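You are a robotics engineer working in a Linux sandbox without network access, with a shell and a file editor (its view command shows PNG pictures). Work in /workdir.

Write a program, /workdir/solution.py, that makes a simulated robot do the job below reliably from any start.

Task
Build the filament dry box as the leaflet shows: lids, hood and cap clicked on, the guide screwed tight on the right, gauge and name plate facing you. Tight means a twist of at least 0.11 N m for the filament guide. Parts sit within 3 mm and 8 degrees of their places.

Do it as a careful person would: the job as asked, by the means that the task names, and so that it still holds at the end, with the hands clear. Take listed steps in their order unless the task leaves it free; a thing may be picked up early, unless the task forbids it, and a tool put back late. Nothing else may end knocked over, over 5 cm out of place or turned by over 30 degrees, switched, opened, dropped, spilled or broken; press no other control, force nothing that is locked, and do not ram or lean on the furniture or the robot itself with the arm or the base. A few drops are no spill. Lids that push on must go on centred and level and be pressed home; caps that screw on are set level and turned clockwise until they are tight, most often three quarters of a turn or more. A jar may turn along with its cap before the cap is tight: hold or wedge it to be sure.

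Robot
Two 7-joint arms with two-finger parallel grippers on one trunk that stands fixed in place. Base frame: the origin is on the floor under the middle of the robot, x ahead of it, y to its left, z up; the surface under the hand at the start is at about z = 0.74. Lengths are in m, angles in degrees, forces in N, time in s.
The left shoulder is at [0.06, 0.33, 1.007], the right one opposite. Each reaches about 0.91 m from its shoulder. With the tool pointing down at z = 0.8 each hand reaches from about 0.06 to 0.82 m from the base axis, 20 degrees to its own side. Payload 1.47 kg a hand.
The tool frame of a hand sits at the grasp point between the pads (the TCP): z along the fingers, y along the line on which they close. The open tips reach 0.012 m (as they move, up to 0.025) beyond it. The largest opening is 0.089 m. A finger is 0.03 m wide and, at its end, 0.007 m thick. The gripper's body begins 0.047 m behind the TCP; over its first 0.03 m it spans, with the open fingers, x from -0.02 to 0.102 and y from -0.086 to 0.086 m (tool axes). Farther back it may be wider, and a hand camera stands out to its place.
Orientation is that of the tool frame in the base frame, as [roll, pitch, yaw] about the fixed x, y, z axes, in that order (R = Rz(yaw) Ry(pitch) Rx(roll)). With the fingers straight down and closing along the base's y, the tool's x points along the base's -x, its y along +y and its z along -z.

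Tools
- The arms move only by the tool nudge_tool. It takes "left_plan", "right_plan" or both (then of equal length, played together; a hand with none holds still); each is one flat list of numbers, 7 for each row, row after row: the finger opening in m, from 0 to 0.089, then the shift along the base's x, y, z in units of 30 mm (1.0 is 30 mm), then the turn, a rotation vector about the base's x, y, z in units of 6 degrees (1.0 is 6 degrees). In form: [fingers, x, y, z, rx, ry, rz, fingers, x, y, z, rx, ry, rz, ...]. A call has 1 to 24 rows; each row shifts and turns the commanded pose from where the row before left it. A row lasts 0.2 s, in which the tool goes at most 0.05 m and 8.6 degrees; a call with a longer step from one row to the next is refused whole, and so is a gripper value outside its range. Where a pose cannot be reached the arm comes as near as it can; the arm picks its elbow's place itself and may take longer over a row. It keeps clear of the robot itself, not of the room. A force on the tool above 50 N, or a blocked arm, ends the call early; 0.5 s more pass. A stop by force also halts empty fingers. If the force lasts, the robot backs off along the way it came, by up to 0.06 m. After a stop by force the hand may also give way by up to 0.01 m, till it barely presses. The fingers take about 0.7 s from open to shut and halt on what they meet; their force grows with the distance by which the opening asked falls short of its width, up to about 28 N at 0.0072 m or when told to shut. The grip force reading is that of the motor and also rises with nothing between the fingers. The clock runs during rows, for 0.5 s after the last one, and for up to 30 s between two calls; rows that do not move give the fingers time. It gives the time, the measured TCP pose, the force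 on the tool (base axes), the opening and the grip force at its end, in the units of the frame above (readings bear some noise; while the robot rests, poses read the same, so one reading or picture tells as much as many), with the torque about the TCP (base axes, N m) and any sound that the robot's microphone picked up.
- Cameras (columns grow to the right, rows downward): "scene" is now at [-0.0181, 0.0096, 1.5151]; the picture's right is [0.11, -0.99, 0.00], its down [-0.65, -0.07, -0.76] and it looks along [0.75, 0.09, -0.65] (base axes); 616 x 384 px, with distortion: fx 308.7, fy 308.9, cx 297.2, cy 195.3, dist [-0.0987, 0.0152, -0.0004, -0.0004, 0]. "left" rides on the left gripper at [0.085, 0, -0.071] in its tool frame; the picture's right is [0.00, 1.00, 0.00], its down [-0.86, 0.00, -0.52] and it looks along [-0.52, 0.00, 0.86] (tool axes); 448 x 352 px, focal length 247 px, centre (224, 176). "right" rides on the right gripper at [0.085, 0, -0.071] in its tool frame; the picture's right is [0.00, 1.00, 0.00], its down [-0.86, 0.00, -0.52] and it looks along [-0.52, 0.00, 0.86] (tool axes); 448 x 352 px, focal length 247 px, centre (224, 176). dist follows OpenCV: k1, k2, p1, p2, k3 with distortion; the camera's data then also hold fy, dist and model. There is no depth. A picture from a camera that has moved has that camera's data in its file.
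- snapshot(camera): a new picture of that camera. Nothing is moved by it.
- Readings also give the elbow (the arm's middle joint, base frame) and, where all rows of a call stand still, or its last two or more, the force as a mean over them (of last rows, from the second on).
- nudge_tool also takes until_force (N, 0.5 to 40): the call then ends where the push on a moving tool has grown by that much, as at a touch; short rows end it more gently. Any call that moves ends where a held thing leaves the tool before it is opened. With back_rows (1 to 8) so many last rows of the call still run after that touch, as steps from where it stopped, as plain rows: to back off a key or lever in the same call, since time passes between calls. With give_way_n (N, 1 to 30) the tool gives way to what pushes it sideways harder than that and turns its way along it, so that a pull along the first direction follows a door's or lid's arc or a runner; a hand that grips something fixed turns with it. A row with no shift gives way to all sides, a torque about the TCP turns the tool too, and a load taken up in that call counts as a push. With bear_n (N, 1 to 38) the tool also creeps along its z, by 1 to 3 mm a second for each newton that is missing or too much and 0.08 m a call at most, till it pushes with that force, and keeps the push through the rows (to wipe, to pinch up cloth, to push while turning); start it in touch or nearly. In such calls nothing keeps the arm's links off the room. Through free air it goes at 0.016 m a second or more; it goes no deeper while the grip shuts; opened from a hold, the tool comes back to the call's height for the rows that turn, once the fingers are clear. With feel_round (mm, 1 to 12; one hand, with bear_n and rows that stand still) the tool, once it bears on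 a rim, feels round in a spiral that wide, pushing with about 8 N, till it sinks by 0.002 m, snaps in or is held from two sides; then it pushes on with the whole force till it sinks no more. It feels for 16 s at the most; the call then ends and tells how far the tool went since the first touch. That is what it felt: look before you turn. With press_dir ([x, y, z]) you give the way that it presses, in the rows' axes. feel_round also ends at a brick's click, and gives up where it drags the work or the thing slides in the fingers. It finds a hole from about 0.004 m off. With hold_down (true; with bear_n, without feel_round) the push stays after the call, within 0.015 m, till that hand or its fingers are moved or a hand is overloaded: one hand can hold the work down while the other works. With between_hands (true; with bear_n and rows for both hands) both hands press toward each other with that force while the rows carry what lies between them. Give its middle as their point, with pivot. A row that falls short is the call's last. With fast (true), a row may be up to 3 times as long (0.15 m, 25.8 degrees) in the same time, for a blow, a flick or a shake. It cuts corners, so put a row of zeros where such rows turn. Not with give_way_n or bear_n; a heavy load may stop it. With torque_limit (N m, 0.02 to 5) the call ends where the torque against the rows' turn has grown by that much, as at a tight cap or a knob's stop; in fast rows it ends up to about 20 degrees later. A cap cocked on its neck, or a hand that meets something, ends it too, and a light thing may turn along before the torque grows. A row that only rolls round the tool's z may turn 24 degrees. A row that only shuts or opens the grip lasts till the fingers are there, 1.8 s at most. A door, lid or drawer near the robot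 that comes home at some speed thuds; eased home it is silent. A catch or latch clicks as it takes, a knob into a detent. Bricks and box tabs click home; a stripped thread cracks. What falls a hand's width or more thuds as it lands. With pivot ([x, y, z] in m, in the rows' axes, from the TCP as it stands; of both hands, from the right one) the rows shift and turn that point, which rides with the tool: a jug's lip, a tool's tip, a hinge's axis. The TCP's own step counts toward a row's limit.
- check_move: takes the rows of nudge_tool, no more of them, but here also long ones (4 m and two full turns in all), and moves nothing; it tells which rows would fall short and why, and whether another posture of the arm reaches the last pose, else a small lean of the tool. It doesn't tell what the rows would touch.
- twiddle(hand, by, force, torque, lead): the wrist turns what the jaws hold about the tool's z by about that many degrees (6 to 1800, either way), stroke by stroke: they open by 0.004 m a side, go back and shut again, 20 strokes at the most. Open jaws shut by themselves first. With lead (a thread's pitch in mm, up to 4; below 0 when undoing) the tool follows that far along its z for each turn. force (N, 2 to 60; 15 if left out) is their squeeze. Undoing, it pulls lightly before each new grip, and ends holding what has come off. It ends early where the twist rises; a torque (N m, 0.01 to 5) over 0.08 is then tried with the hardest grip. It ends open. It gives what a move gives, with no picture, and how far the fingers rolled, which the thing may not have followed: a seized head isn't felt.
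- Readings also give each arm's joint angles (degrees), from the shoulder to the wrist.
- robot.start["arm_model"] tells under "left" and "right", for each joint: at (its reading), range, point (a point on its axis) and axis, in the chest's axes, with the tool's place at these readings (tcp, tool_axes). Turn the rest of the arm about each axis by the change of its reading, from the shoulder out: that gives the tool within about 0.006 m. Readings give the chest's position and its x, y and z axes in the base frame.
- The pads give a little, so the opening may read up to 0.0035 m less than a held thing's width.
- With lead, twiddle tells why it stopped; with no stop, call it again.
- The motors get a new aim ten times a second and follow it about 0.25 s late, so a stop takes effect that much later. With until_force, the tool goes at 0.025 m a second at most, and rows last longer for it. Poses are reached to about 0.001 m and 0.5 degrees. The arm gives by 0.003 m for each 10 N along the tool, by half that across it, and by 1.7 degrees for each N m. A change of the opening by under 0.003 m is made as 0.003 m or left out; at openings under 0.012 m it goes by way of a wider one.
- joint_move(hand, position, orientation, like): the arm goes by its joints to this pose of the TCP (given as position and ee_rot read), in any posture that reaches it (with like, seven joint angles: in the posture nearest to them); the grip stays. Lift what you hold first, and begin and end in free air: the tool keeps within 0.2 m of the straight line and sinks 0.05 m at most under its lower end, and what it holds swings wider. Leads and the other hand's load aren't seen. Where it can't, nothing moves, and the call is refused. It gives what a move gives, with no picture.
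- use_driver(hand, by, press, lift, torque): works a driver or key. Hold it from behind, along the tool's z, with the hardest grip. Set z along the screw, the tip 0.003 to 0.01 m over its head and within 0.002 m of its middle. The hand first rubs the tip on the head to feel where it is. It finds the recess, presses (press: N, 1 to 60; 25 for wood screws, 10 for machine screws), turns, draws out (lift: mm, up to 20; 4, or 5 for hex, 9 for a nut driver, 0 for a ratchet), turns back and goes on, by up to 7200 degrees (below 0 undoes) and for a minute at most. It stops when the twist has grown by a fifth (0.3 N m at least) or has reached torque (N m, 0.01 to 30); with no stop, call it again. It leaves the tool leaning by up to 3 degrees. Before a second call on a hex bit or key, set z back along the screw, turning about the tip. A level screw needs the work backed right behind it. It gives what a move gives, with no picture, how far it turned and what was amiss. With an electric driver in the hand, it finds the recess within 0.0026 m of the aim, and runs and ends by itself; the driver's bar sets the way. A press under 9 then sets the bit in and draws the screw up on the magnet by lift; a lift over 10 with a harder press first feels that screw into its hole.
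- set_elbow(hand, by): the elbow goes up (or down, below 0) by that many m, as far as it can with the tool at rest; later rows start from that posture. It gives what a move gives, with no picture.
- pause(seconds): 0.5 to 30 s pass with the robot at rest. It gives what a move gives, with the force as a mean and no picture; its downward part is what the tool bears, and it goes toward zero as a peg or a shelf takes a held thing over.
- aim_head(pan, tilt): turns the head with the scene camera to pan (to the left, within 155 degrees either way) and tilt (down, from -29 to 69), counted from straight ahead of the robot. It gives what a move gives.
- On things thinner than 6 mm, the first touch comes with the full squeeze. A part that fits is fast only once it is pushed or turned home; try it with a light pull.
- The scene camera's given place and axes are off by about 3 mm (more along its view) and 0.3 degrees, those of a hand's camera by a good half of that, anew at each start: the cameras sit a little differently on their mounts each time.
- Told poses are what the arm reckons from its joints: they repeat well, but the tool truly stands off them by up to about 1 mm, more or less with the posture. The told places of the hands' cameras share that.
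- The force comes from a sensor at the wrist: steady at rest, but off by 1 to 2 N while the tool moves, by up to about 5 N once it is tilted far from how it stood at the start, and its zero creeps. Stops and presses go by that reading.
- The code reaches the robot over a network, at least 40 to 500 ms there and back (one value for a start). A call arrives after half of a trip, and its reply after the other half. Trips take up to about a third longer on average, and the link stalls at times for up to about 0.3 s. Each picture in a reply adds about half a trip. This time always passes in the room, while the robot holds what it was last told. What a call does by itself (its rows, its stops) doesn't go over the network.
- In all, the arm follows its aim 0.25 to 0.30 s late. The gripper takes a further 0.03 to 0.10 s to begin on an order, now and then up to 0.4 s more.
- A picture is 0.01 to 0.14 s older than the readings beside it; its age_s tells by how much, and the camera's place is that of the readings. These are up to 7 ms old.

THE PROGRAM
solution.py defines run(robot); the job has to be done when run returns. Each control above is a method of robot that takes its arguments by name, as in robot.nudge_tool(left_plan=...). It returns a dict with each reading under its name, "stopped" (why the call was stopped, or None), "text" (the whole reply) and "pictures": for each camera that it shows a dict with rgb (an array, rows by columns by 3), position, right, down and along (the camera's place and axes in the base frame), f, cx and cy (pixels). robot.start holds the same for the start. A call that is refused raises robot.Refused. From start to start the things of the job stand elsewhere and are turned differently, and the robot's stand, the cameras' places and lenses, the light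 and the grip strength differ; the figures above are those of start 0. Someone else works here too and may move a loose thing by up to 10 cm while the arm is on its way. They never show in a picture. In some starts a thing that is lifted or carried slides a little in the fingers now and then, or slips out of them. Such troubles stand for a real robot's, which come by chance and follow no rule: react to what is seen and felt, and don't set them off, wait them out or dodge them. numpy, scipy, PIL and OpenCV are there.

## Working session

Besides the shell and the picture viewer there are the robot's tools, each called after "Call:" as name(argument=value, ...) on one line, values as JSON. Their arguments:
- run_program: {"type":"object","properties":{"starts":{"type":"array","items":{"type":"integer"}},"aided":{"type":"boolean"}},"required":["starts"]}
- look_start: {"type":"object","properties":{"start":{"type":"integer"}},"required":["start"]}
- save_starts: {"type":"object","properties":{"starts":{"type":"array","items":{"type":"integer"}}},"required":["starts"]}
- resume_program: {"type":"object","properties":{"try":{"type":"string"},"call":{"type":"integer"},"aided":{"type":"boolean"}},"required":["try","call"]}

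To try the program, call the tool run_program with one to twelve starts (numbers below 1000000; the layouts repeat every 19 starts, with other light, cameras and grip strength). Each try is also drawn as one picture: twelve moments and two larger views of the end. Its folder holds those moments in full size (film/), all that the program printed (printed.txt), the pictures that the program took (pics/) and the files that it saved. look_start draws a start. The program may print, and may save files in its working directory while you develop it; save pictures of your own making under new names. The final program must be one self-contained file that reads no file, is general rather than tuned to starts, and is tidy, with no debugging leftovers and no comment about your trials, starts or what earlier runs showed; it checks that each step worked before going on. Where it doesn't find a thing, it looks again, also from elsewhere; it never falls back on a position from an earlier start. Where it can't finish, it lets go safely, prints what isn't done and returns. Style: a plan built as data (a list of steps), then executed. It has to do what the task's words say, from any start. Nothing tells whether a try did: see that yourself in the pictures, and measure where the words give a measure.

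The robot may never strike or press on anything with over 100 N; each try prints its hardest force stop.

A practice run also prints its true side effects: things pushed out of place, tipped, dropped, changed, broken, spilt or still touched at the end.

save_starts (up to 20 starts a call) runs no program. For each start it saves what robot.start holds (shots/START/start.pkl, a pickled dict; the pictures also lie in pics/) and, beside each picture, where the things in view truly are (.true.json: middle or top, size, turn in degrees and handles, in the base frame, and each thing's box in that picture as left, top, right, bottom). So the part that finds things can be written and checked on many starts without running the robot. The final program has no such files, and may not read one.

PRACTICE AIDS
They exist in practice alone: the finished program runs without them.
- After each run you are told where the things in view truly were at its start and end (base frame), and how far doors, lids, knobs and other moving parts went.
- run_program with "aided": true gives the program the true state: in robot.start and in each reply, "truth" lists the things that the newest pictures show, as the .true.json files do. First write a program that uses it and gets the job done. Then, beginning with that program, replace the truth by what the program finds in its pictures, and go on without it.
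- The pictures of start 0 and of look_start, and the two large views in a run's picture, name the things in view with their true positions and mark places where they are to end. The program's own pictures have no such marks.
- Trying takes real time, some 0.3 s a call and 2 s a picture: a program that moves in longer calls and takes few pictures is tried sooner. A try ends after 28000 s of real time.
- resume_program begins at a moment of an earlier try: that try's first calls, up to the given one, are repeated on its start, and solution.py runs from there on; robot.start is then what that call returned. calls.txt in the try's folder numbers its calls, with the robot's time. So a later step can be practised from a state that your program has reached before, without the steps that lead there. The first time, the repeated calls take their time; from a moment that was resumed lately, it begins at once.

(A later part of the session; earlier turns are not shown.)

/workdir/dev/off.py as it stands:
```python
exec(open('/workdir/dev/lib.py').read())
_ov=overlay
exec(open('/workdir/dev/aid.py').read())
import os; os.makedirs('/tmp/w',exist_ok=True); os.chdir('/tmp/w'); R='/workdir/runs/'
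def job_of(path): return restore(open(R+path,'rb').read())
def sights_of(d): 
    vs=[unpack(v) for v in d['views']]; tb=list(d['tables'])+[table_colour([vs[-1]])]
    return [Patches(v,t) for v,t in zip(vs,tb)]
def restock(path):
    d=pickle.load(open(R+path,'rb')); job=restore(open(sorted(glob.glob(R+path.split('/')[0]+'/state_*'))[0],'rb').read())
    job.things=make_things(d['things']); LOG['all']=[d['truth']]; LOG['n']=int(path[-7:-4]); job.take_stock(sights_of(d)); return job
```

```bash
cd /workdir; sed -n 1,330p src/j_job.py
```

```text
# ---------------------------------------------------------------- getting about and looking

INVENTORY = {FOOT: 1, SPOOL: 1, ROLLER: 2, RACK: 1, JAR: 0, POT: 3, HOOD: 1, LID: 3, GUIDE: 1, CAP: 1, PLATE: 1, GAUGE: 1}
LOOKOUTS = ((0.58, 0.52), (0.76, 0.42), (0.76, 0.15), (0.50, 0.31), (0.53, 0.08))


class Bench:
    """What stands on the table, and the hands that go about over it and look at it."""

    def __init__(self, robot):
        self.robot, self.planner = robot, Planner(robot.start)
        state = dict(robot.start)
        self.arms = {hand: Arm(robot, hand, state, self.planner.arms[hand].shoulder) for hand in HANDS}
        self.things, self.holders, self.ground = [], [], None
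        self.surveys, self.lids_lost = 0, 0

    @property
    def foot(self):
        return self.things[0]

    @property
    def base(self):
        """The part by which the box is best seen: the foot, until the hood is on."""
        return [thing for thing in self.things if thing.seat is not None and thing.kind in (FOOT, HOOD)][-1]

    def bodies(self, *but):
        clutter = [(self.ground, frame())] if self.ground else []
        return self.holders + clutter + [thing.body for thing in self.things if thing not in but]

    def overhead(self, hand, tool, q, gap):
        """A pose above `tool`, clear of all that stands on the table, and the posture there."""
        top = max([apply(thing.T, thing.kind.shape.corners)[:, 2].max() for thing in self.things] + [TABLE + 0.13])
        rise = max(0.0, top + 0.11 - tool[2, 3])
        inward = unit((self.planner.arms[hand].shoulder - tool[:3, 3]) * [1, 1, 0])
        ways = itertools.product(np.arange(0, 0.3, 0.03), (0, 0.5, 1))
        for pull, righting in sorted(ways, key=lambda way: way[0] + 0.1 * way[1]):
            high = frame(inward * pull + Z * rise) @ about(tool[:3, 3], swing(tool[:3, 2], -Z), righting) @ tool
            path = [between(tool, high, share) for share in np.linspace(0.125, 1, 8)]
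            found = self.planner.track(hand, q, path, self.bodies())
            if found is not None and not any(hand_hits(T, gap, self.bodies()) for T in path):
                return high, found
        raise Trouble(f"no free way up for the {hand} hand")

    def rise(self, arm):
        high, _ = self.overhead(arm.hand, arm.pose, arm.q, arm.gap)
        if distance(high, arm.pose) > 0.005:
            arm.follow([high], 0.04, rest=0)

    def park(self, arm):
        pose = shift(0.38, 0.5 * self.planner.arms[arm.hand].side, 1.07) @ tool_axes(0, 10)
        if distance(arm.pose, pose) > 0.02:
            self.rise(arm)
            arm.jump(pose, self.planner.postures(arm.hand, pose[None])[0][0])

    def travel(self, hand, tool, q, opening):
        """Takes an empty hand to a pose, with the other one out of the way."""
        arm = self.arms[hand]
        for other in self.arms.values():
            if other is not arm:
                self.park(other)
        q = self.planner.arms[hand].solve(tool[None], q[None])[0][0]
        path = [between(arm.pose, tool, share) for share in np.linspace(0.1, 1, 10)]
        found = self.planner.track(hand, arm.q, path, self.bodies()) if distance(arm.pose, tool) < 0.3 else None
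        if (found is None or np.abs(found - q).max() > 30
                or any(hand_hits(T, gap, self.bodies(), 0.015) for T in path for gap in (arm.gap, opening))):
            high, q = self.overhead(hand, tool, q, opening)
            self.rise(arm)
            try:
                arm.jump(high, q)
            except Trouble:
                self.park(arm)
                arm.jump(high, q)
        arm.opening = opening
        arm.follow([tool], 0.035, rest=3)
        return arm

    def study(self, point, sights=(-Z,), hands=HANDS, spans=(0.17, 0.22)):
        """Takes a hand to where its camera looks at a point along about one of the lines of sight."""
        turns = [tool_axes(*angles) for angles in itertools.product(range(-150, 151, 15), range(-24, 91, 12))]
        tools, misses = [], []
        for R, span, pitch in itertools.product(turns, spans, (10, 0, 22)):
            aim = R @ MOUNT @ turn(X, pitch) @ shift(z=span)
            miss = min(angle_between(aim[:3, 2], sight) for sight in sights)
            if miss < 25:
                tools.append(frame(point - aim[:3, 3]) @ R)
                misses.append(miss / 15 + 5 * span + abs(pitch - 10) / 40)
        options = [(cost + miss + distance(self.arms[hand].pose, tool), hand, tool, q) for hand in hands if tools
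                   for tool, miss, q, cost in zip(tools, misses, *self.planner.postures(hand, np.array(tools)))]
        for cost, hand, tool, q in sorted(options, key=lambda option: option[0]):
            eye = (tool @ MOUNT)[:3, 3]
            near = [point + 0.035 * unit(eye - point)]
            if np.isfinite(cost) and not (
                    hand_hits(tool, OPEN, self.bodies(), 0.015) or self.planner.arm_hits(hand, q, self.bodies())
                    or any(shape.hides(T, eye, near, 0.005)[0] for shape, T in self.bodies())):
                return self.travel(hand, tool, q, OPEN)
        raise NoWay("no hand can get a look there")

    def survey(self):
        """Looks over the whole table, each time from somewhat different places."""
        aside, sights = (0.0, 0.04, -0.03)[self.surveys % 3], []
        self.surveys += 1
        for hand, arm in self.arms.items():
            tools = np.array([shift(x + abs(aside) - 0.036, (y + aside) * self.planner.arms[hand].side, 1.04)
                              @ tool_axes(0, 31) for x, y in LOOKOUTS])
            views = [self.travel(hand, tool, q, OPEN).look()
                     for tool, q, cost in zip(tools, *self.planner.postures(hand, tools)) if np.isfinite(cost)]
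            views = arm.calibrate(views) if arm.table is None else views
            sights += [Patches(view, arm.table) for view in views]
        self.park(arm)
        scene = View(self.robot.snapshot(camera="scene")["pictures"]["scene"])
        self.take_stock(sights + [Patches(scene, table_colour([scene]))])
        if any(self.missing(kind) for kind in INVENTORY) and self.surveys < 3:
            raise Trouble("not all parts are to be seen")

    def missing(self, kind):
        """How many things of a kind are yet to be found. A pot knocked out of the box may still have its lid on."""
        if kind is JAR:
            return min(self.missing(POT), self.lids_lost)
        return INVENTORY[kind] - sum(kind in thing.kind.parts for thing in self.things)

    def take_stock(self, sights):
        """Finds the box and all loose parts.

        What turns up in a new place may lie anyhow; what is out of sight is taken to be where it was last seen.
        """
        known, self.ground = self.things, Ground(sights)
        self.things = [thing for thing in known if thing.seat is not None]
        if known:
            self.check_box(sights, [thing for thing in known if thing.kind is LID and thing.seat is None])
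            self.things += [thing for thing in known if thing.kind is RACK]
        for sight, holder in itertools.product(sights, self.holders + [t.body for t in self.things if t.kind is RACK]):
            sight.claim(*holder)
        for kind in INVENTORY:
            if self.things:
                self.ground.shut_out_furniture(sights)
            count = self.missing(kind)
            earlier = [thing for thing in known if thing.kind is kind and thing.sure and thing not in self.things]
            search = Search(sights, kind, self.ground, self.bodies(), bool(known and kind.grasps))
            found = [next((old for old in earlier if np.hypot(*(old.centre - new.centre)[:2]) < 0.007), new)
                     for new in [Thing(kind, T, sure=not known) for T in search.best(count)]]
            self.things += (found + [thing for thing in earlier if thing not in found])[:count]
            if not self.things:
                raise Trouble("the foot is nowhere to be seen")
        self.foot.seat = (0, 0, 0)
        self.holders = self.holders if known else [(SPOOL_HOLDER, thing.T) for thing in self.things if thing.kind is SPOOL]
        self.ground.add_clutter(sights, [thing.body for thing in self.things] + self.holders)

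    def check_box(self, sights, loose_lids):
        """Follows the box if it has been shifted, and gives up parts that are neither seen nor covered in their seats."""
        base, near = self.base, nearest_sights(sights, self.base.centre)
        built = Shape([solid.placed(inverse(base.T) @ thing.T)
                       for thing in self.things for solid in thing.kind.shape.coloured])
        tries = [climb(near, built, shift(x, y) @ base.T, [X, Y], [Z]) for x in (0, -0.06, 0.06) for y in (0, -0.06, 0.06)]
        self.move_box(base, max(tries, key=lambda found: found[0])[1])
        self.move_box(base, Fitter([sight.view for sight in near[:2]], base.kind.shape, base.T,
                                   [slide(X, 0.014), slide(Y, 0.014), swivel(Z, 8)], others=self.bodies(base)).best().T)
        for thing in sorted(self.things, key=lambda thing: -thing.centre[2]):
            covered = any(other.kind.shape.hides(other.T, thing.centre + Z, [thing.centre], 0)[0]
                          for other in self.things + loose_lids if other.centre[2] > thing.centre[2])
            fixed = thing is self.foot or (thing.fast and thing.kind is not LID)
            if fixed or covered or likeness(nearest_sights(sights, thing.centre), *thing.body) > 0.2 - 0.1 * thing.fast:
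                for sight in sights:
                    sight.claim(*thing.body)
            else:
                self.things.remove(thing)
                thing.sure = False
                self.lids_lost += thing.kind is LID and thing.pressed

    def move_box(self, part, T):
        """Takes all that is built in along, as one part of it comes to lie at T."""
        move = T @ np.linalg.inv(part.T)
        for thing in self.things:
            if thing.seat is not None:
                thing.T = move @ thing.T

    def sight(self, thing, arm, view):
        """A view sorted into colours, in which all other things have claimed their pixels."""
        sight = Patches(view, arm.table)
        for other in self.things:
            if other is not thing:
                sight.claim(*other.body)
        return sight

    def locate(self, thing, arm, view, reach=0.012, shaded=False):
        """The pose of a thing in a close view; it may lie `reach` aside. On a large one the camera's own error shows.

        Clear edges are enough for the box and for a part that the hand may have `shaded`; else its colours must agree.
        """
        wide = [slide(X, reach), slide(Y, reach)] + [swivel(Z, 700 * reach)] * (not thing.kind.stands_round(thing.T))
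        slack = [slide(Z, 0.002), swivel(X, 0.7), swivel(Y, 0.7)] * thing.kind.large
        fit = Fitter([view], thing.kind.shape, thing.T, wide, slack, self.bodies(thing)).best()
        is_box = thing.kind in (FOOT, HOOD)
        found = (is_box or shaded) and fit.score > 0.38
        if not (found or is_box):
            found = fit.score > 0.2 and likeness([self.sight(thing, arm, view)], thing.kind.shape, fit.T) > 0.2
        if fit.share < 0.1 or not found:
            thing.sure = False
            raise Trouble(f"the {thing.kind.name} is not where it was")
        return fit.plain

    def locate_box(self, arm, view):
        """Follows the box by its base or, once that is screwed on, by the guide."""
        part = next((thing for thing in self.things if thing.kind is GUIDE and thing.fast), self.base)
        self.move_box(part, self.locate(part, arm, view, 0.005))

    def locate_held(self, thing, arm, view, grip):
        """The frame of a held thing in the tool's. It is taken to have slid only if that fits clearly better."""
        tool, shape, sight = arm.pose, thing.kind.shape, self.sight(thing, arm, view)
        x, y, z = tool[:3, :3].T
        rocking = [swivel(x, 1), swivel(z, 1)]
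        still = Fitter([view], shape, tool @ grip, [slide(axis, 0.0012) for axis in (x, y, z)], rocking + [swivel(y, 1)])
        slid = Fitter([view], shape, tool @ grip, [slide(x, 0.007), slide(z, 0.007), swivel(y, 10)],
                      rocking + [slide(y, 0.0008)])
        fits = [(odds * fit.score * likeness([sight], shape, fit.T), fit.T)
                for odds, fit in ((1.25, still.best()), (1, slid.best()))]
        thing.T = max(fits, key=lambda fit: fit[0])[1]
        return inverse(tool) @ thing.T

    def examine(self, thing):
        """Looks closely at a small part that has been upset, from several sides, to learn how it lies.

        The ends of a lid or the cap look much alike, so it also counts which way round they were last found.
        """
        sights = []
        for way in (-Z, Y - Z, X - Z, -Y - Z):
            with contextlib.suppress(NoWay):
                arm = self.study(thing.centre, [way])
                sights.append(self.sight(thing, arm, arm.look()))
        T = next(Search(sights, thing.kind, self.ground, self.bodies(thing), True).best(1), None) if sights else None
        if T is None:
            raise Trouble(f"the {thing.kind.name} is not to be made out")
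        if thing.kind in (LID, CAP):
            T = max(T, thing.kind.end_for_end(T), key=lambda way: (
                thing.upset * round(way[:3, 2] @ thing.T[:3, 2]) + (thing.kind is CAP) * hollowness(sights, way)))
        thing.T, thing.sure, thing.upset, thing.faced = T, True, True, thing.kind not in MARKED

    def read_face(self, thing, sides=(-1, 1)):
        """Looks at a broad face of the gauge or the plate, whose front has marks on its upper half."""
        shape, normal = thing.kind.shape, thing.T[:3, 0]
        arm = self.study(thing.centre, [-side * normal - 0.8 * Z for side in sides if side * normal[2] > -0.6])
        view = arm.look()
        thing.T = self.locate(thing, arm, view, 0.008)
        side, ticks = np.sign((view.eye - thing.centre) @ normal), np.linspace(-1, 1, 40)
        half = shape.high - shape.middle - [0, 0.002, 0.002]
        face = apply(thing.T, shape.middle + half * [(side, side * y, -z) for z in ticks for y in ticks])
        shades = view.colours(view.project(face).reshape(40, 40, 2)).mean(axis=2)
        marks = (shades < 0.8 * ndimage.grey_closing(shades, (9, 9))) & view.shows(face, self.bodies(thing)).reshape(40, 40)
        thing.faced = marks.mean() > 0.03
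        if thing.faced:
            quarters = np.argmax([np.rot90(marks, k)[4:22].sum() for k in range(4)])
            thing.T = thing.T @ about(shape.middle, side * X, -90 * quarters)
        if thing.faced != (side < 0):
            thing.T = thing.T @ turn(Z, 180)


# ---------------------------------------------------------------- handling

class Job(Bench):
    """The actions of the plan."""

    def seated(self, step):
        return next((thing for thing in self.things if thing.seat == step.seat and thing.kind is step.kind), None)

    def seat_of(self, step):
        """Where a part comes to rest in its seat, before it is made fast."""
        return self.foot.T @ mm(*step.seat) @ mm(z=step.kind.proud)

    def fits(self, thing, T, room=0.015):
        """Whether a thing has room in this pose, well away from the table's edge."""
        points = apply(T, thing.kind.points[::5])
        round_about = apply(T, thing.kind.shape.middle) + 0.06 * np.array([X, -X, Y, -Y])
        return self.ground.is_open(np.vstack([points, round_about])).all() and not crowded(points, room, self.bodies(thing))

    def spots(self, thing, rests, room, within=0.35):
        """For each free place on the table near a thing, nearest first, its poses there in these rests."""
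        places = np.array(list(itertools.product(np.arange(0.45, 0.81, 0.05), np.arange(-0.55, 0.56, 0.05))))
        away = np.linalg.norm(places - thing.centre[:2], axis=1)
        ways = [turn(Z, yaw) @ rest
                for rest in rests for yaw in range(0, 360, 360 if thing.kind.stands_round(rest) else 30)]
        for place in places[np.argsort(away)[:(away < within).sum()]]:
            poses = [shift(*place) @ T for T in ways if self.fits(thing, shift(*place) @ T, room)]
            if poses:
                yield poses

    def plan(self, thing, goal, bodies):
        """The next transfer: straight to the goal, by way of another place, a slide, or turning the part over."""
        kind = thing.kind
        route = functools.partial(self.planner.route, kind, thing.T, goal, bodies)
        transfer = route()
        if not transfer:
            spots = sum(self.spots(thing, kind.rests[:1], 0.015), [])
            transfer = route(spots)
        if not transfer and kind.hauls:
            transfer = self.planner.haul(kind, thing.T, goal, bodies, spots, lambda T: self.fits(thing, T))
        if not transfer and kind.spare:
            rests = kind.rests[:2] if kind.axis is not None else kind.rests + [T @ turn(Z, 180) for T in kind.rests[1:]]
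            free = list(self.spots(thing, rests, 0.05, 0.65))
            for some in (free[:18:3], free[1::len(free) // 8 + 1]):
                transfer = transfer or route(sum(some, []), kind.spare)
        return transfer

    def approach(self, thing, goal):
        """Brings a hand over a thing for the next leg of its way to the goal.

        The plan is made anew for what the hand sees from there, but less and less readily.
        """
        seen_by = None
        for attempt in range(5):
            transfer = self.plan(thing, goal, self.bodies(thing))
            if not transfer:
                raise NoWay(f"no way to bring the {thing.kind.name} to its place")
            hold, opening, way = transfer.pick
            arm, hover = self.arms[hold.hand], frame(way * HOVER) @ hold.tool
            if seen_by is arm and distance(arm.pose, hover) < 0.03 and np.linalg.norm(twist_between(arm.pose, hover)) < 20:
                return arm, transfer
            if thing.kind.large and transfer.goal is goal and seen_by is not arm:
                self.locate_box(arm, self.study(self.foot.centre + 0.12 * Z, hands=[hold.hand]).look())
            seen_by = self.travel(hold.hand, hover, hold.q, opening)
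            before, thing.T = thing.T, self.locate(thing, arm, arm.look(), shaded=True)
            if distance(before, thing.T) < 0.0012 * attempt and np.linalg.norm(twist_between(before, thing.T)) < attempt:
                hold = hold._replace(tool=thing.T @ inverse(before) @ hold.tool)
                return arm, transfer._replace(pick=Access(hold, opening, way))
        raise Trouble(f"the {thing.kind.name} does not stay in one place")

    def grip(self, thing, arm, access):
        """Comes down on a thing, looks once more and shuts the fingers. Gives its frame in the tool's."""
        hold, arm.opening, way = access
        grip, before, thing.sure = inverse(hold.tool) @ thing.T, thing.centre, False
```

```bash
cd /workdir; sed -n 330,630p src/j_job.py
```

```text
        grip, before, thing.sure = inverse(hold.tool) @ thing.T, thing.centre, False
        arm.follow([frame(way * HOVER) @ hold.tool], 0.015, rest=3)
        if arm.follow([frame(way * 0.004) @ hold.tool], 0.005, until_force=5):
            raise Trouble(f"the hand met something on its way to the {thing.kind.name}")
        thing.T = self.locate(thing, arm, arm.look(), 0.004, shaded=True)
        arm.settle(frame((thing.centre - before) * [1, 1, 0]) @ hold.tool)
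        arm.fingers(hold.grasp.width - 0.012)
        if not arm.holds(hold.grasp.width):
            raise Trouble(f"the grip on the {thing.kind.name} failed")
        return grip

    def put(self, thing, arm, transfer, grip, step):
        """Carries a gripped thing to the end of the transfer, which is the step's seat if one is given.

        The cap would hide its seat from the camera, so the hand steps back with it to look, the farther the more it leans.
        """
        kind, grasp = thing.kind, transfer.pick.hold.grasp
        path = self.planner.carry(arm.hand, arm.q, arm.pose, transfer.place.hold.tool, kind, grip,
                                  grasp.width, self.bodies(thing))
        if path is None:
            raise Trouble(f"no free way for the {kind.name}")
        arm.follow(path, 0.025, rest=3)
        for _ in range(4):
            hover = arm.pose
            if step and kind is CAP:
                ahead = unit((hover[:3, 0] + hover[:3, 2]) * [1, 1, 0])
                arm.follow([frame(-(0.065 - 0.04 * hover[2, 2] ** 2) * ahead) @ hover], 0.015, rest=3)
            if not arm.holds(grasp.width):
                raise Trouble(f"the {kind.name} slipped out")
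            view = arm.look()
            grip = self.locate_held(thing, arm, view, grip)
            if step and not kind.large:
                self.locate_box(arm, view)
            goal = nearest_alike(kind, self.seat_of(step) if step else transfer.goal, thing.T)
            above = shift(z=thing.T[2, 3] - goal[2, 3]) @ goal
            arm.settle(above @ inverse(grip))
            if distance(above, hover @ grip) < 0.004 and np.linalg.norm(twist_between(above, thing.T)) < 3:
                left = arm.lower((arm.pose @ grip)[2, 3] - goal[2, 3], wiggle=bool(step))
                if left < 0.003 if step else -0.0032 < left < 0.008:
                    thing.T = shift(z=goal[2, 3] - (arm.pose @ grip)[2, 3]) @ arm.pose @ grip
                    return
                arm.follow([shift(z=0.012) @ arm.pose], 0.006)
        raise Misfit(f"the {kind.name} does not go into its place")

    def deliver(self, thing, arm, transfer, grip, step):
        """Puts a thing down as planned or, failing that, back where it was.

        An upset lid or cap that does not fit is taken to have been held the wrong way up.
        """
        back = Transfer(transfer.place, transfer.pick, thing.T)
        try:
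            self.put(thing, arm, transfer, grip, step)
        except Trouble as trouble:
            if arm.holds(transfer.pick.hold.grasp.width):
                self.put(thing, arm, back, grip, None)
                self.let_go(arm, back.place)
                if isinstance(trouble, Misfit) and step and thing.upset and thing.kind in (LID, CAP):
                    thing.T, thing.sure = thing.kind.end_for_end(thing.T), True
            raise

    def let_go(self, arm, access):
        arm.fingers(access.opening)
        arm.follow([frame(access.way * HOVER) @ arm.pose], 0.015)

    def move(self, thing, goal, step=None):
        """Takes a thing one leg of its way to the goal, the step's seat if one is given. Gives the arm once there."""
        arm, transfer = self.approach(thing, goal)
        grip, up = self.grip(thing, arm, transfer.pick), thing.T[2, :3]
        if any(transfer.pick.hold.grasp is haul for haul in thing.kind.hauls):
            arm.follow([between(thing.T, transfer.goal, share) @ inverse(grip) for share in np.linspace(0.1, 1, 10)], 0.012)
            thing.T = frame(Z * (thing.T - arm.pose @ grip)[2, 3]) @ arm.pose @ grip
        else:
            self.deliver(thing, arm, transfer, grip, step if transfer.goal is goal else None)
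        self.let_go(arm, transfer.place)
        thing.T, thing.sure = thing.kind.levelled(thing.T), angle_between(up, thing.T[2, :3]) < 30
        return arm if transfer.goal is goal else None

    def bring(self, thing, step):
        """Brings a part to the step's seat, by way of other places if need be."""
        for _ in range(7):
            if not (thing.sure or thing.kind.large):
                self.examine(thing)
            if not thing.faced:
                self.read_face(thing)
            arm = self.move(thing, self.seat_of(step), step)
            if arm:
                return self.confirm(thing, arm, step)
        raise Trouble(f"the {thing.kind.name} does not get to its place")

    def put_aside(self, thing, keep_from):
        """Moves a loose part to a free place well away from a pose. False if there is no way to one."""
        for T in itertools.chain(*self.spots(thing, thing.kind.rests[:1], 0.06)):
            if distance(T, keep_from) > 0.18 and self.planner.route(thing.kind, thing.T, T, self.bodies(thing)):
                self.move(thing, T)
                return True
        return False

    def clear_way(self, thing, goal):
        """Puts aside a loose part that keeps the hands from another."""
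        others = [other for other in self.things if other.seat is None and other.kind.grasps and other is not thing]
        if not any(self.plan(thing, goal, self.bodies(thing, other)) and self.put_aside(other, thing.T)
                   for other in sorted(others, key=lambda other: distance(other.T, thing.T))[:3]):
            raise Trouble(f"no way to bring the {thing.kind.name} to its place")

    def uncover(self):
        """Puts aside the large parts that have been upset, as they may hide small ones."""
        for thing in self.things:
            if thing.kind in (SPOOL, HOOD) and thing.seat is None and not thing.sure:
                thing.sure = self.put_aside(thing, thing.T)

    def place(self, step):
        """Seats the nearest loose part of the kind that there is a way for, or else makes way for one."""
        loose = [thing for thing in self.things if step.kind in thing.kind.parts and thing.seat is None]
        if not loose:
            self.uncover()
            raise Trouble(f"no {step.kind.name} is to be seen")
        loose.sort(key=lambda thing: (thing.sure, distance(thing.T, self.seat_of(step))))
        for thing in loose:
            with contextlib.suppress(NoWay):
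                return self.bring(thing, step)
        return self.clear_way(loose[0], self.seat_of(step))

    def confirm(self, thing, arm, step):
        """Makes sure that a part sits in its seat, the right way round."""
        view = arm.look()
        if thing.kind is not HOOD:
            self.locate_box(arm, view)
        thing.T = nearest_alike(thing.kind, self.seat_of(step), thing.T)
        thing.T, thing.sure = self.locate(thing, arm, view, 0.004), False
        if distance(thing.T, self.seat_of(step)) > 0.004:
            raise Trouble(f"the {thing.kind.name} does not sit right")
        if not thing.faced:
            self.read_face(thing, sides=[-1])
        thing.sure = True
        if thing.kind not in MARKED or np.linalg.norm(twist_between(thing.T, self.seat_of(step))) < 20:
            thing.seat = step.seat
        if thing.kind is JAR:
            self.tell_apart(thing)

    def tell_apart(self, jar):
        """Takes a pot that is back in its seat with its lid on for those two parts again."""
        lid = Thing(LID, jar.T @ mm(z=LID_HEIGHT - jar.seat[2]), True)
        lid.seat, lid.pressed, lid.fast = (*jar.seat[:2], LID_HEIGHT), True, True
        jar.kind, self.lids_lost = POT, self.lids_lost - 1
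        self.things.append(lid)

    def reach(self, thing, grasps, price=lambda hold: 0.0):
        """Brings a hand over a thing that is to stay where it is, and looks at it from there."""
        holds = sum(self.planner.holds(Kind(thing.kind.name, thing.kind.shape), [thing.T @ S for S in ROUND], grasps), [])
        holds.sort(key=lambda hold: hold.cost + np.abs(hold.q - self.arms[hold.hand].q).max() / 100)
        found = (self.planner.access(hold, thing.body, self.bodies(thing), PLACE_MARGINS) for hold in holds)
        found = list(itertools.islice(filter(None, found), 12))
        if not found:
            raise Trouble(f"no hand gets at the {thing.kind.name}")
        hold, opening, way = min(found, key=lambda access: price(access.hold))
        arm, before = self.travel(hold.hand, frame(way * HOVER) @ hold.tool, hold.q, 0.045), thing.centre
        thing.T = self.locate(thing, arm, arm.look(), 0.004)
        return arm, Access(hold._replace(tool=frame(thing.centre - before) @ hold.tool), opening, way)

    def height(self, thing):
        """How far a part is taken to stand proud of its seat."""
        return thing.T[2, 3] - apply(self.foot.T, np.divide(thing.seat, 1000))[2]

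    def sink(self, thing, depth):
        """Takes a part to have gone deeper into its seat, as far as that goes."""
        thing.T = shift(z=-min(depth, self.height(thing))) @ thing.T

    def made_fast(self, thing):
        """A part that is fast sits right in its seat, so its place also tells that of the box."""
        seen, thing.T = thing.T, nearest_alike(thing.kind, self.foot.T @ mm(*thing.seat), thing.T)
        self.move_box(thing, shift(*(seen - thing.T)[:2, 3]) @ thing.T)
        thing.fast = True

    def doubt(self, kind):
        """Has the parts of a kind pressed home once more."""
        for thing in self.things:
            thing.fast &= thing.kind is not kind

    def click(self, step):
        """Presses a part home with the shut finger tips. One that is silent twice under the full force is home already.

        The push on the cap slants toward the middle of the box, so that it does not pry the hood off.
        If the hood turns out to be home after a pop, it is the cap that has let go.
        """
        thing = self.seated(step)
        arm, (hold, _, way) = self.reach(thing, presses(thing.kind.shape.high[2] * 1000))
        arm.fingers(0.0)
        arm.follow([frame(way * HOVER) @ hold.tool, frame(way * 0.004) @ hold.tool], 0.012)
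        arm.settle(hold.tool)
        snaps, inward = arm.snaps, unit((self.foot.T[:3, 3] - thing.centre) * [1, 1, 0])
        firm = arm.press(0.016, 42, inward * (0.34 if thing.kind is CAP else 0.0))
        arm.follow([frame(way * HOVER) @ arm.pose], 0.02)
        snapped = arm.snaps > snaps
        home, thing.pressed = snapped or (firm and thing.pressed), firm or snapped
        if not home:
            raise Trouble(f"the {thing.kind.name} did not click")
        print(f"the {thing.kind.name} {'clicked' if snapped else 'is home already'}")
        if thing.kind is HOOD and not snapped:
            self.doubt(CAP)
        self.made_fast(thing)

    def sweep(self, thing, hold):
        """The angles, from counter-clockwise to clockwise, to which an open hand can swing round a thing."""
        angles, bodies = [0], self.bodies(thing)
        for sense in (1, -1):
            q = hold.q
            for angle in sense * np.arange(8, 49, 8):
                tool = about(thing.centre, Z, angle) @ hold.tool
                q = self.planner.track(hold.hand, q, [tool], bodies, AT_EASE)
                if q is None or hand_hits(tool, hold.grasp.width + 0.02, bodies):
                    break
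                angles.append(angle)
        return max(angles), min(angles)

    def screw(self, step):
        """Turns a part clockwise, stroke by stroke, until it is tight. One that jams in its first turn is eased back."""
        thing = self.seated(step)
        arm, access = self.reach(thing, thing.kind.grasps, lambda hold: hold.cost - np.ptp(self.sweep(thing, hold)) / 30)
        hold, width = access.hold, access.hold.grasp.width
        first, last = self.sweep(thing, hold)
        stroke, offset = first - last, frame(-thing.centre) @ hold.tool
        arm.opening = width + 0.02
        arm.follow([frame(access.way * HOVER) @ hold.tool, hold.tool], 0.008)
        for _ in range(1800 // max(stroke, 30)):
            arm.swing(thing.centre, last - twist_between(offset, arm.pose)[2])
            zero = arm.swing_back(thing.centre, stroke)
            thing.T = self.locate(thing, arm, arm.look(), 0.003)
            arm.settle(frame(thing.centre) @ turn(Z, first) @ offset)
            turned, twist = arm.tighten(thing.centre, stroke, width, zero)
            self.sink(thing, PITCH * turned / 360)
            if twist < 1.7 * TIGHT:
                continue
            if self.height(thing) < thing.kind.proud / 1000 - PITCH:
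                print(f"the {thing.kind.name} is tight at {twist:.2f} N m")
                self.made_fast(thing)
                arm.follow([shift(z=0.04) @ arm.pose], 0.015)
                return self.locate_box(arm, arm.look())
            print(f"the {thing.kind.name} jams; easing it back")
            arm.swing(thing.centre, turned - stroke)
            arm.loosen(thing.centre, stroke, width)
            self.sink(thing, -PITCH * turned / 360)
        raise Trouble(f"the {thing.kind.name} does not get tight")

    def heed_pops(self):
        """A pop tells that a latch has let go: that of the hood, or of a lid while there is no hood."""
        for arm in self.arms.values():
            if arm.popped:
                print("a latch popped; pressing again")
                self.doubt(HOOD if self.base.kind is HOOD else LID)
            arm.popped = False

    def back_off(self):
        """Frees the hands; what one of them still holds is set down first."""
        for arm in self.arms.values():
            if arm.reading("finger_force") > 8:
                if arm.gap > 0.005:
                    arm.follow([shift(z=TABLE - arm.pose[2, 3]) @ arm.pose], 0.005, until_force=3)
                arm.fingers(arm.gap + 0.01)
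            if arm.pose[2, 3] < 1.0:
                ways = [[frame(way * d) @ arm.pose for d in np.linspace(0.01, HOVER, 6)] for way in (Z, -arm.pose[:3, 2])]
                arm.follow(min(ways, key=lambda way: sum(hand_hits(T, arm.gap, self.bodies()) for T in way))[-1:], 0.01)

    def left(self, plan):
        """The steps that are not done."""
        return [step for step in plan if not self.seated(step) or (step.action != "place" and not self.seated(step).fast)]

    def carry_out(self, plan):
        """Works through the plan and takes the hands away.

        After any trouble, pictures that cannot be worked out included, it looks over the table afresh.
        """
        tries, in_doubt = collections.Counter(), True
        while self.left(plan) and tries[self.left(plan)[0]] < PATIENCE:
            tries[self.left(plan)[0]] += 1
            try:
                if in_doubt:
                    self.back_off()
                    self.survey()
                step = self.left(plan)[0]
                getattr(self, step.action)(step)
                self.planner.whim, in_doubt = 0.0, False
            except (Trouble, ValueError, IndexError, cv2.error) as trouble:
                print(f"{trouble}; looking again")
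                self.planner.whim, in_doubt = self.planner.whim + 0.15, True
            self.heed_pops()
        with contextlib.suppress(Trouble):
            self.back_off()
            for arm in self.arms.values():
                self.park(arm)


def nearest_alike(kind, goal, T):
    """Of all poses in which a part lies as in `goal`, the one nearest to T."""
    if kind.axis is None:
        return goal
    now, wanted = T[:3, :3] @ kind.axis, goal[:3, :3] @ kind.axis
    if kind.axis is X and now @ wanted < 0:
        wanted = -wanted
    return frame(goal[:3, 3], (turn(swing(now, wanted), 1) @ T)[:3, :3])
```

```bash
cd /workdir; cat src/g_arm.py; cat dev/mc.py; cat dev/drops.py
```

```text
# ---------------------------------------------------------------- the arms

STILL = (np.zeros(3), np.zeros(3))
LIGHT_PUSH, STEADY_PUSH = 11.0, 28.0
TIGHT = 0.11
PITCH = 0.0015


class Arm:
    """One arm with its fingers and camera. Both arms share `state`, the robot's last readings."""

    def __init__(self, robot, hand, state, shoulder):
        self.robot, self.hand, self.state, self.shoulder = robot, hand, state, shoulder
        self.opening = OPEN
        self.mount, self.table = MOUNT, None
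        self.snaps, self.popped = 0, False

    def reading(self, name):
        return np.array(self.state[f"{self.hand}_{name}"], float)

    @property
    def pose(self):
        return frame(self.reading("position"), Rotation.from_euler("xyz", self.reading("ee_rot"), degrees=True).as_matrix())

    @property
    def q(self):
        return self.reading("joint angles")

    @property
    def gap(self):
        return float(self.reading("finger_gap"))

    def call(self, control, **arguments):
        try:
            reply = getattr(self.robot, control)(**arguments)
        except self.robot.Refused as refusal:
            raise Trouble(f"the {self.hand} arm refused a move: {refusal}") from refusal
        self.state.update(reply)
        heard = str(reply.get("heard"))
        self.snaps += "snap" in heard or "click" in heard
        self.popped |= "pop" in heard
        return reply["stopped"]

    def nudge(self, steps, **options):
        """Plays rows of (shift, turn). True if they ended at a touch that `options` ask for."""
        rows = [float(v) for move, spin in steps for v in (self.opening, *np.divide(move, 0.03), *np.divide(spin, 6))]
        stopped = self.call("nudge_tool", **{f"{self.hand}_plan": rows}, **options)
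        if stopped and not (options and ("as much as was asked" in stopped or "blocked" in stopped)):
            raise Trouble(f"the {self.hand} arm was {stopped}")
        return bool(stopped)

    def follow(self, poses, stride=0.03, rest=2, **options):
        steps = []
        for A, B in zip([self.pose] + list(poses), poses):
            move, spin = B[:3, 3] - A[:3, 3], twist_between(A, B)
            count = int(max(np.linalg.norm(move) / stride, np.linalg.norm(spin) / 7)) + 1
            steps += [(move / count, spin / count)] * count
        steps += [STILL] * rest
        return any(self.nudge(steps[k:k + 24], **options) for k in range(0, len(steps), 24))

    def settle(self, pose):
        """Goes to a pose near by and works off what is left of the way."""
        for _ in range(2):
            self.follow([pose], 0.015)
            if distance(self.pose, pose) < 0.0008:
                return
        if distance(self.pose, pose) > 0.003:
            raise Trouble(f"the {self.hand} arm falls short")

    def jump(self, pose, q):
        euler = Rotation.from_matrix(pose[:3, :3]).as_euler("xyz", degrees=True)
        stopped = self.call("joint_move", hand=self.hand, position=pose[:3, 3].tolist(),
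                            orientation=euler.tolist(), like=np.round(q, 1).tolist())
        if stopped:
            raise Trouble(f"the {self.hand} arm was {stopped}")

    def fingers(self, opening):
        self.opening = float(np.clip(opening, 0, OPEN))
        self.nudge([STILL] * 2)

    def holds(self, width):
        return width - 0.005 < self.gap < width + 0.003 and self.reading("finger_force") > 8

    def look(self):
        view = View(self.robot.snapshot(camera=self.hand)["pictures"][self.hand])
        return view.moved(self.pose @ self.mount, [(finger_shape(self.gap), self.pose)])

    def calibrate(self, views):
        """Finds where the camera sits from the finger tips in its views, and gives those views corrected."""
        on_mount, freedoms = [view.moved(MOUNT) for view in views], [slide(axis, 0.005) for axis in MOUNT[:3, :3].T]
        fit = max((Fitter(on_mount, finger_outline(self.gap), frame(depth * MOUNT[:3, 2]), freedoms).best()
                   for depth in np.linspace(-0.008, 0.008, 5)), key=lambda fit: fit.score)
        before, self.mount, self.table = self.mount, inverse(fit.T) @ MOUNT, table_colour(views)
        return [view.moved(view.T @ inverse(before) @ self.mount, view.blockers) for view in views]

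    def load(self):
        """The force and torque on the tool at rest."""
        self.call("pause", seconds=0.5)
        return self.reading("force"), self.reading("torque")

    def lower(self, depth, wiggle):
        """Sets a held thing down by about `depth`, with a `wiggle` where it catches. Gives the way left."""
        zero, floor, force = self.load()[0], self.pose[2, 3] - depth, np.zeros(3)
        for radius in (0.0007, 0.0012, 0.0018, 0.0018) * wiggle + (None,):
            if force[2] < 1.5:
                self.follow([shift(z=floor - 0.004 - self.pose[2, 3]) @ self.pose], 0.003, until_force=2.5)
                force = self.load()[0] - zero
            if self.pose[2, 3] - floor < 0.0018 or radius is None:
                break
            ring = radius * np.array([(0, 0, 0)] + [Y, -X, -Y, X, Y, -X, -Y] + [(0, 0, 0)])
            sway = np.outer((0, 1, 1, -1, -1, 1, -1, 0, 0), Z)
            lean = 0.0003 * force * [1, 1, 0] - 0.001 * (3.5 - force[2]) * Z
            self.nudge([(lean, 0 * Z), *zip(np.diff(ring, axis=0), np.diff(sway, axis=0))] + [STILL] * 3)
            force = self.reading("force") - zero
        return self.pose[2, 3] - floor

    def press(self, depth, limit, slant):
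        """Goes down by `depth`, or until something snaps or it bears `limit` newtons. True if it bore that.

        For each newton beyond a light push it also pushes sideways by `slant`; it yields to other side forces.
        Under load the arm bends away from its shoulder; each step makes up for that.
        The last of the force comes in one stroke along the same course, as the arm does not keep up so hard a push.
        """
        zero, snaps, floor = self.load()[0], self.snaps, self.pose[2, 3] - depth
        if not self.follow([shift(z=-depth) @ self.pose], 0.003, until_force=3):
            return False
        aim, course, blocked = self.pose[:3, 3], np.zeros(3), False
        brace, force = 0.25 * unit((self.shoulder - aim) * [1, 1, 0]), self.load()[0] - zero
        while self.pose[2, 3] > floor and self.snaps == snaps:
            if blocked or force[2] > STEADY_PUSH:
                move, blocked = 0.05 * unit(course), False
                if self.nudge([(move / 10, 0 * Z)] * 10, until_force=min(limit - force[2], 40)):
                    return True
            else:
                beyond = max(0.0, force[2] - LIGHT_PUSH)
                way = brace * (force[2] > 2) + slant * (beyond > 0) - Z
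                move = 0.0004 * (force * [1, 1, 0] + beyond * slant) + 0.004 * way
                course, blocked = course + move, self.nudge([(move, 0 * Z)] + [STILL] * 3, until_force=15)
            aim, force = self.pose[:3, 3] if blocked else aim + move, self.reading("force") - zero
        self.nudge([((self.pose[:3, 3] - aim) / 3, 0 * Z)] * 3 + [STILL] * 2)
        return False

    def swing(self, centre, angle, aside=(0, 0, 0)):
        """Turns the hand about the vertical through `centre`."""
        count = int(abs(angle) / 5) + 1
        points = [apply(about(centre, Z, a), self.pose[:3, 3]) for a in np.linspace(0, angle, count + 1)]
        self.nudge([(move + np.divide(aside, count), Z * angle / count) for move in np.diff(points, axis=0)] + [STILL] * 3)

    def wrench(self, centre):
        """The force on the tool, followed by the torque about the vertical through `centre`."""
        force = self.reading("force")
        return np.r_[force, (self.reading("torque") + np.cross(self.pose[:3, 3] - centre, force))[2]]

    def swing_back(self, centre, angle):
        """Turns the empty hand counter-clockwise and notes the sensor's zero, which wanders as a leaning tool swings.

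        Gives that zero as a function of the angle by which the hand is turned clockwise again.
        """
        angles, zeros = np.linspace(0, angle, 5), [self.wrench(centre)]
        for step in np.diff(angles):
            self.swing(centre, step)
            zeros.insert(0, self.wrench(centre))
        return lambda turned: np.array([np.interp(turned, angles, zero) for zero in np.transpose(zeros)])

    def tighten(self, centre, angle, width, zero):
        """Grips a screw-on part, turns it clockwise by up to `angle`, yielding sideways, and lets go.

        Gives the angle turned and, if the part held against it, the twist that fell away as the fingers opened.
        """
        self.fingers(width - 0.012)
        if not self.holds(width):
            raise Trouble("the grip for screwing failed")
        turned, twists, stiff = 0.0, [0.0] * 4, False
        while turned < angle and not stiff:
            step = min(angle - turned, 9.0 if max(twists[-2:]) < TIGHT else 2.5)
            self.swing(centre, -step, 0.00012 * (self.wrench(centre) - zero(turned))[:3])
            turned += step
            twists.append((self.wrench(centre) - zero(turned))[3])
            stiff = twists[-1] >= 2.7 * TIGHT or np.mean(twists[-4:]) >= 2 * TIGHT
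        self.fingers(width + 0.02)
        if not stiff:
            return turned, 0.0
        self.load()
        return turned, max(twists[-4:]) - (self.wrench(centre) - zero(turned))[3]

    def loosen(self, centre, angle, width):
        """Grips a screw-on part, turns it counter-clockwise and lets go."""
        self.fingers(width - 0.012)
        self.swing(centre, angle)
        self.fingers(width + 0.02)
"""mc.py kinds part/of [only]: can the planner bring each dropped part to its seat?"""
exec(open('/workdir/dev/off.py').read())
import io; kinds=sys.argv[1].split(','); a,b=map(int,sys.argv[2].split('/')); only=list(map(int,sys.argv[3:])); rng=np.random.default_rng(0); res=collections.defaultdict(list)
save_state=lambda job:0
for n,(s,i,T) in enumerate(pickle.load(open('/tmp/drops.pkl','rb'))):
    if n%b!=a or (only and n not in only): continue
    job=job_of(s); th=job.things[i]
    if th.kind.name[:3] not in kinds and kinds!=['all']: continue
    th.T=T; th.sure=True; step=job.left(PLAN)[0]; goal=job.seat_of(step); out='ok'; legs=0; t0=time.process_time(); P=job.planner
    with contextlib.redirect_stdout(io.StringIO()):
        for legs in range(1,8):
            r=job.plan(th,goal,job.bodies(th))
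            if not r: out='NONE'; break
            h=r.pick.hold; K=P.arms[h.hand]
            for sgn in (-1,1):
                q=K.solve(h.tool[None],(h.q+sgn*np.array([-5,0,8,0,0,0,0]))[None])[0][0]
                if P.carry(h.hand,q,h.tool,r.place.hold.tool,th.kind,inverse(h.grasp.T),h.grasp.width,job.bodies(th)) is None: out='shaky'
            th.T=r.goal
            if r.goal is goal: break
        else: out='LOOP'
    loc=apply(inverse(job.foot.T)@T,th.kind.shape.middle)*1000; inside=abs(loc[0]+10)<75 and abs(loc[1])<118
    res[th.kind.name].append((out,inside,legs,time.process_time()-t0))
    if out!='ok': print(n,th.kind.name,out,'leg',legs,loc.round(),'tilt',round(angle_between(T[:3,:3]@(X if th.kind.axis is X else Z),Z)),flush=True)
for k,v in res.items(): print(k,len(v),'inside',sum(x[1] for x in v),dict(collections.Counter(x[0] for x in v)),'legs %.1f cpu %.1f'%(np.mean([x[2] for x in v]),np.mean([x[3] for x in v])))
"""drops.py N: rest poses of parts dropped over the box, from my own part models -> /tmp/drops.pkl"""
exec(open('/workdir/dev/off.py').read())
import mujoco,re
def geoms(shape,T):
    out=''
    for s in shape.solids:
        U=T@s.T
        def g(kind,V,size):
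            q=Rotation.from_matrix(V[:3,:3]).as_quat(); return f'<geom type="{kind}" pos="{" ".join(map(str,V[:3,3]))}" quat="{q[3]} {q[0]} {q[1]} {q[2]}" size="{" ".join(map(str,size))}"/>'
        if s.is_round and s.bore>0:
            for a in range(0,360,20): out+=g('box',U@turn(Z,a)@shift((s.half[0]+s.bore)/2),[(s.half[0]-s.bore)/2,s.half[0]*.177,s.half[2]])
        elif s.is_round: out+=g('cylinder',U,[s.half[0],s.half[2]])
        else: out+=g('box',U,s.half)
    return out
def drop(kind,T,bodies,rng):
    q=Rotation.from_matrix(T[:3,:3]).as_quat()
    x=f'<mujoco><option timestep="0.0005"/><default><geom friction="0.6 0.002 0.0003" condim="6" solref="0.003 0.7"/></default><worldbody><geom type="plane" size="2 2 1" pos="0 0 {TABLE}"/>'+''.join(geoms(*b) for b in bodies if isinstance(b[0],Shape))+f'<body pos="{" ".join(map(str,T[:3,3]))}" quat="{q[3]} {q[0]} {q[1]} {q[2]}"><freejoint/>{geoms(kind.shape,frame())}</body></worldbody></mujoco>'
    m=mujoco.MjModel.from_xml_string(x); d=mujoco.MjData(m); d.qvel[:]=rng.normal(size=6)*[.07,.07,0,2,2,2]
    mujoco.mj_step(m,d,4000); w,a,b,c=d.qpos[3:]
    return frame(d.qpos[:3].copy(),Rotation.from_quat([a,b,c,w]).as_matrix())
states=[]
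for log in glob.glob(R+'0[345]*/log.txt'):
    if not re.search(r'/(038|041|047|049|052)_',log) or '181' in log: continue
    for l in open(log):
        m=re.match(r'== place (.+?) (\d+) ',l)
        if m and m[1] not in('spool','hood'): states.append((log[len(R):-7]+f'state_{int(m[2]):03d}.pkl',m[1]))
rng=np.random.default_rng(0); out=[]
for name in ('roller','pot','lid','gauge','name plate','guide','cap'):
    c=[s for s,n in states if n==name]
    for _ in range(int(sys.argv[1])//(3 if name in('guide','cap') else 1)):
        s=c[rng.integers(len(c))]; job=job_of(s); step=job.left(PLAN)[0]
        if step.kind.name!=name: continue
        i=min((i for i,t in enumerate(job.things) if t.kind is step.kind and t.seat is None),key=lambda i:distance(job.things[i].T,job.seat_of(step)),default=None)
        if i is None: continue
        th=job.things[i]; goal=job.seat_of(step); u=unit((th.T-goal)[:3,3]*[1,1,0])
        T=frame(goal[:3,3]+u*rng.uniform(0.005,0.11)+Z*0.055)@turn(Z,rng.uniform(-40,40))@turn(rng.normal(size=3),6)@frame(R=goal[:3,:3])
        T=step.kind.levelled(drop(step.kind,T,job.bodies(th),rng))
        if job.ground.is_open(apply(T,step.kind.shape.middle)): out.append((s,i,T))
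pickle.dump(out,open('/tmp/drops.pkl','wb')); print(len(out))
```

```bash
cd /workdir; cat dev/off.py; cat src/a_geom.py | sed -n 1,98p
```

```text
exec(open('/workdir/dev/lib.py').read())
_ov=overlay
exec(open('/workdir/dev/aid.py').read())
import os; os.makedirs('/tmp/w',exist_ok=True); os.chdir('/tmp/w'); R='/workdir/runs/'
def job_of(path): return restore(open(R+path,'rb').read())
def sights_of(d): 
    vs=[unpack(v) for v in d['views']]; tb=list(d['tables'])+[table_colour([vs[-1]])]
    return [Patches(v,t) for v,t in zip(vs,tb)]
def restock(path):
    d=pickle.load(open(R+path,'rb')); job=restore(open(sorted(glob.glob(R+path.split('/')[0]+'/state_*'))[0],'rb').read())
    job.things=make_things(d['things']); LOG['all']=[d['truth']]; LOG['n']=int(path[-7:-4]); job.take_stock(sights_of(d)); return job
"""Builds the filament dry box.

The steps stand in PLAN at the end of this file. Parts are found in the cameras' pictures by their colours and edges,
and each move is planned against models of the hands and of all that stands on the table. Every step is checked
by sight, force or sound; after any trouble the table is looked over afresh and the plan is taken up where it is open.
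Lengths are in metres and angles in degrees; the shapes and seats of the parts are in millimetres.
"""
import collections
import contextlib
import copy
import functools
import itertools

import cv2
import numpy as np
from scipy import ndimage
from scipy.spatial.transform import Rotation

HANDS = ("left", "right")
X, Y, Z = np.eye(3)


class Trouble(Exception):
    """A step did not work out; the job looks again and tries once more."""


class NoWay(Trouble):
    """No way was found to get at a part or to bring it where it is wanted."""


class Misfit(Trouble):
    """A held part does not go down where it should."""


# ---------------------------------------------------------------- frames

def frame(p=(0, 0, 0), R=None):
    T = np.eye(4)
    T[:3, 3] = p
    if R is not None:
        T[:3, :3] = R
    return T


def turn(axis, degrees):
    return frame(R=Rotation.from_rotvec(np.asarray(axis, float) * np.radians(degrees)).as_matrix())


def shift(x=0.0, y=0.0, z=0.0):
    return frame((x, y, z))


def inverse(T):
    return frame(-T[:3, :3].T @ T[:3, 3], T[:3, :3].T)


def apply(T, points):
    return np.asarray(points, float) @ T[:3, :3].T + T[:3, 3]


def about(point, axis, degrees):
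    return frame(point) @ turn(axis, degrees) @ frame(-np.asarray(point))


def unit(v):
    return v / (np.linalg.norm(v, axis=-1, keepdims=True) + 1e-12)


def angle_between(a, b):
    return float(np.degrees(np.arccos(np.clip(unit(a) @ unit(b), -1, 1))))


def swing(a, b):
    """Rotation vector, in degrees, of the least turn that brings the direction a to b."""
    return unit(np.cross(a, b)) * angle_between(a, b)


def heading(v):
    return float(np.degrees(np.arctan2(v[1], v[0])))


def wrap(degrees, period=360.0):
    return (degrees + period / 2) % period - period / 2


def distance(A, B):
    return float(np.linalg.norm(A[:3, 3] - B[:3, 3]))


def twist_between(A, B):
    """Rotation vector, in degrees and base axes, that turns A into B."""
    return Rotation.from_matrix(B[:3, :3] @ A[:3, :3].T).as_rotvec(degrees=True)


def tool_axes(azimuth, lean):
    """Tool leaning `lean` from straight down toward `azimuth`, its camera on that side."""
    return turn(Z, azimuth) @ turn(Y, -lean) @ turn(X, 180)
```

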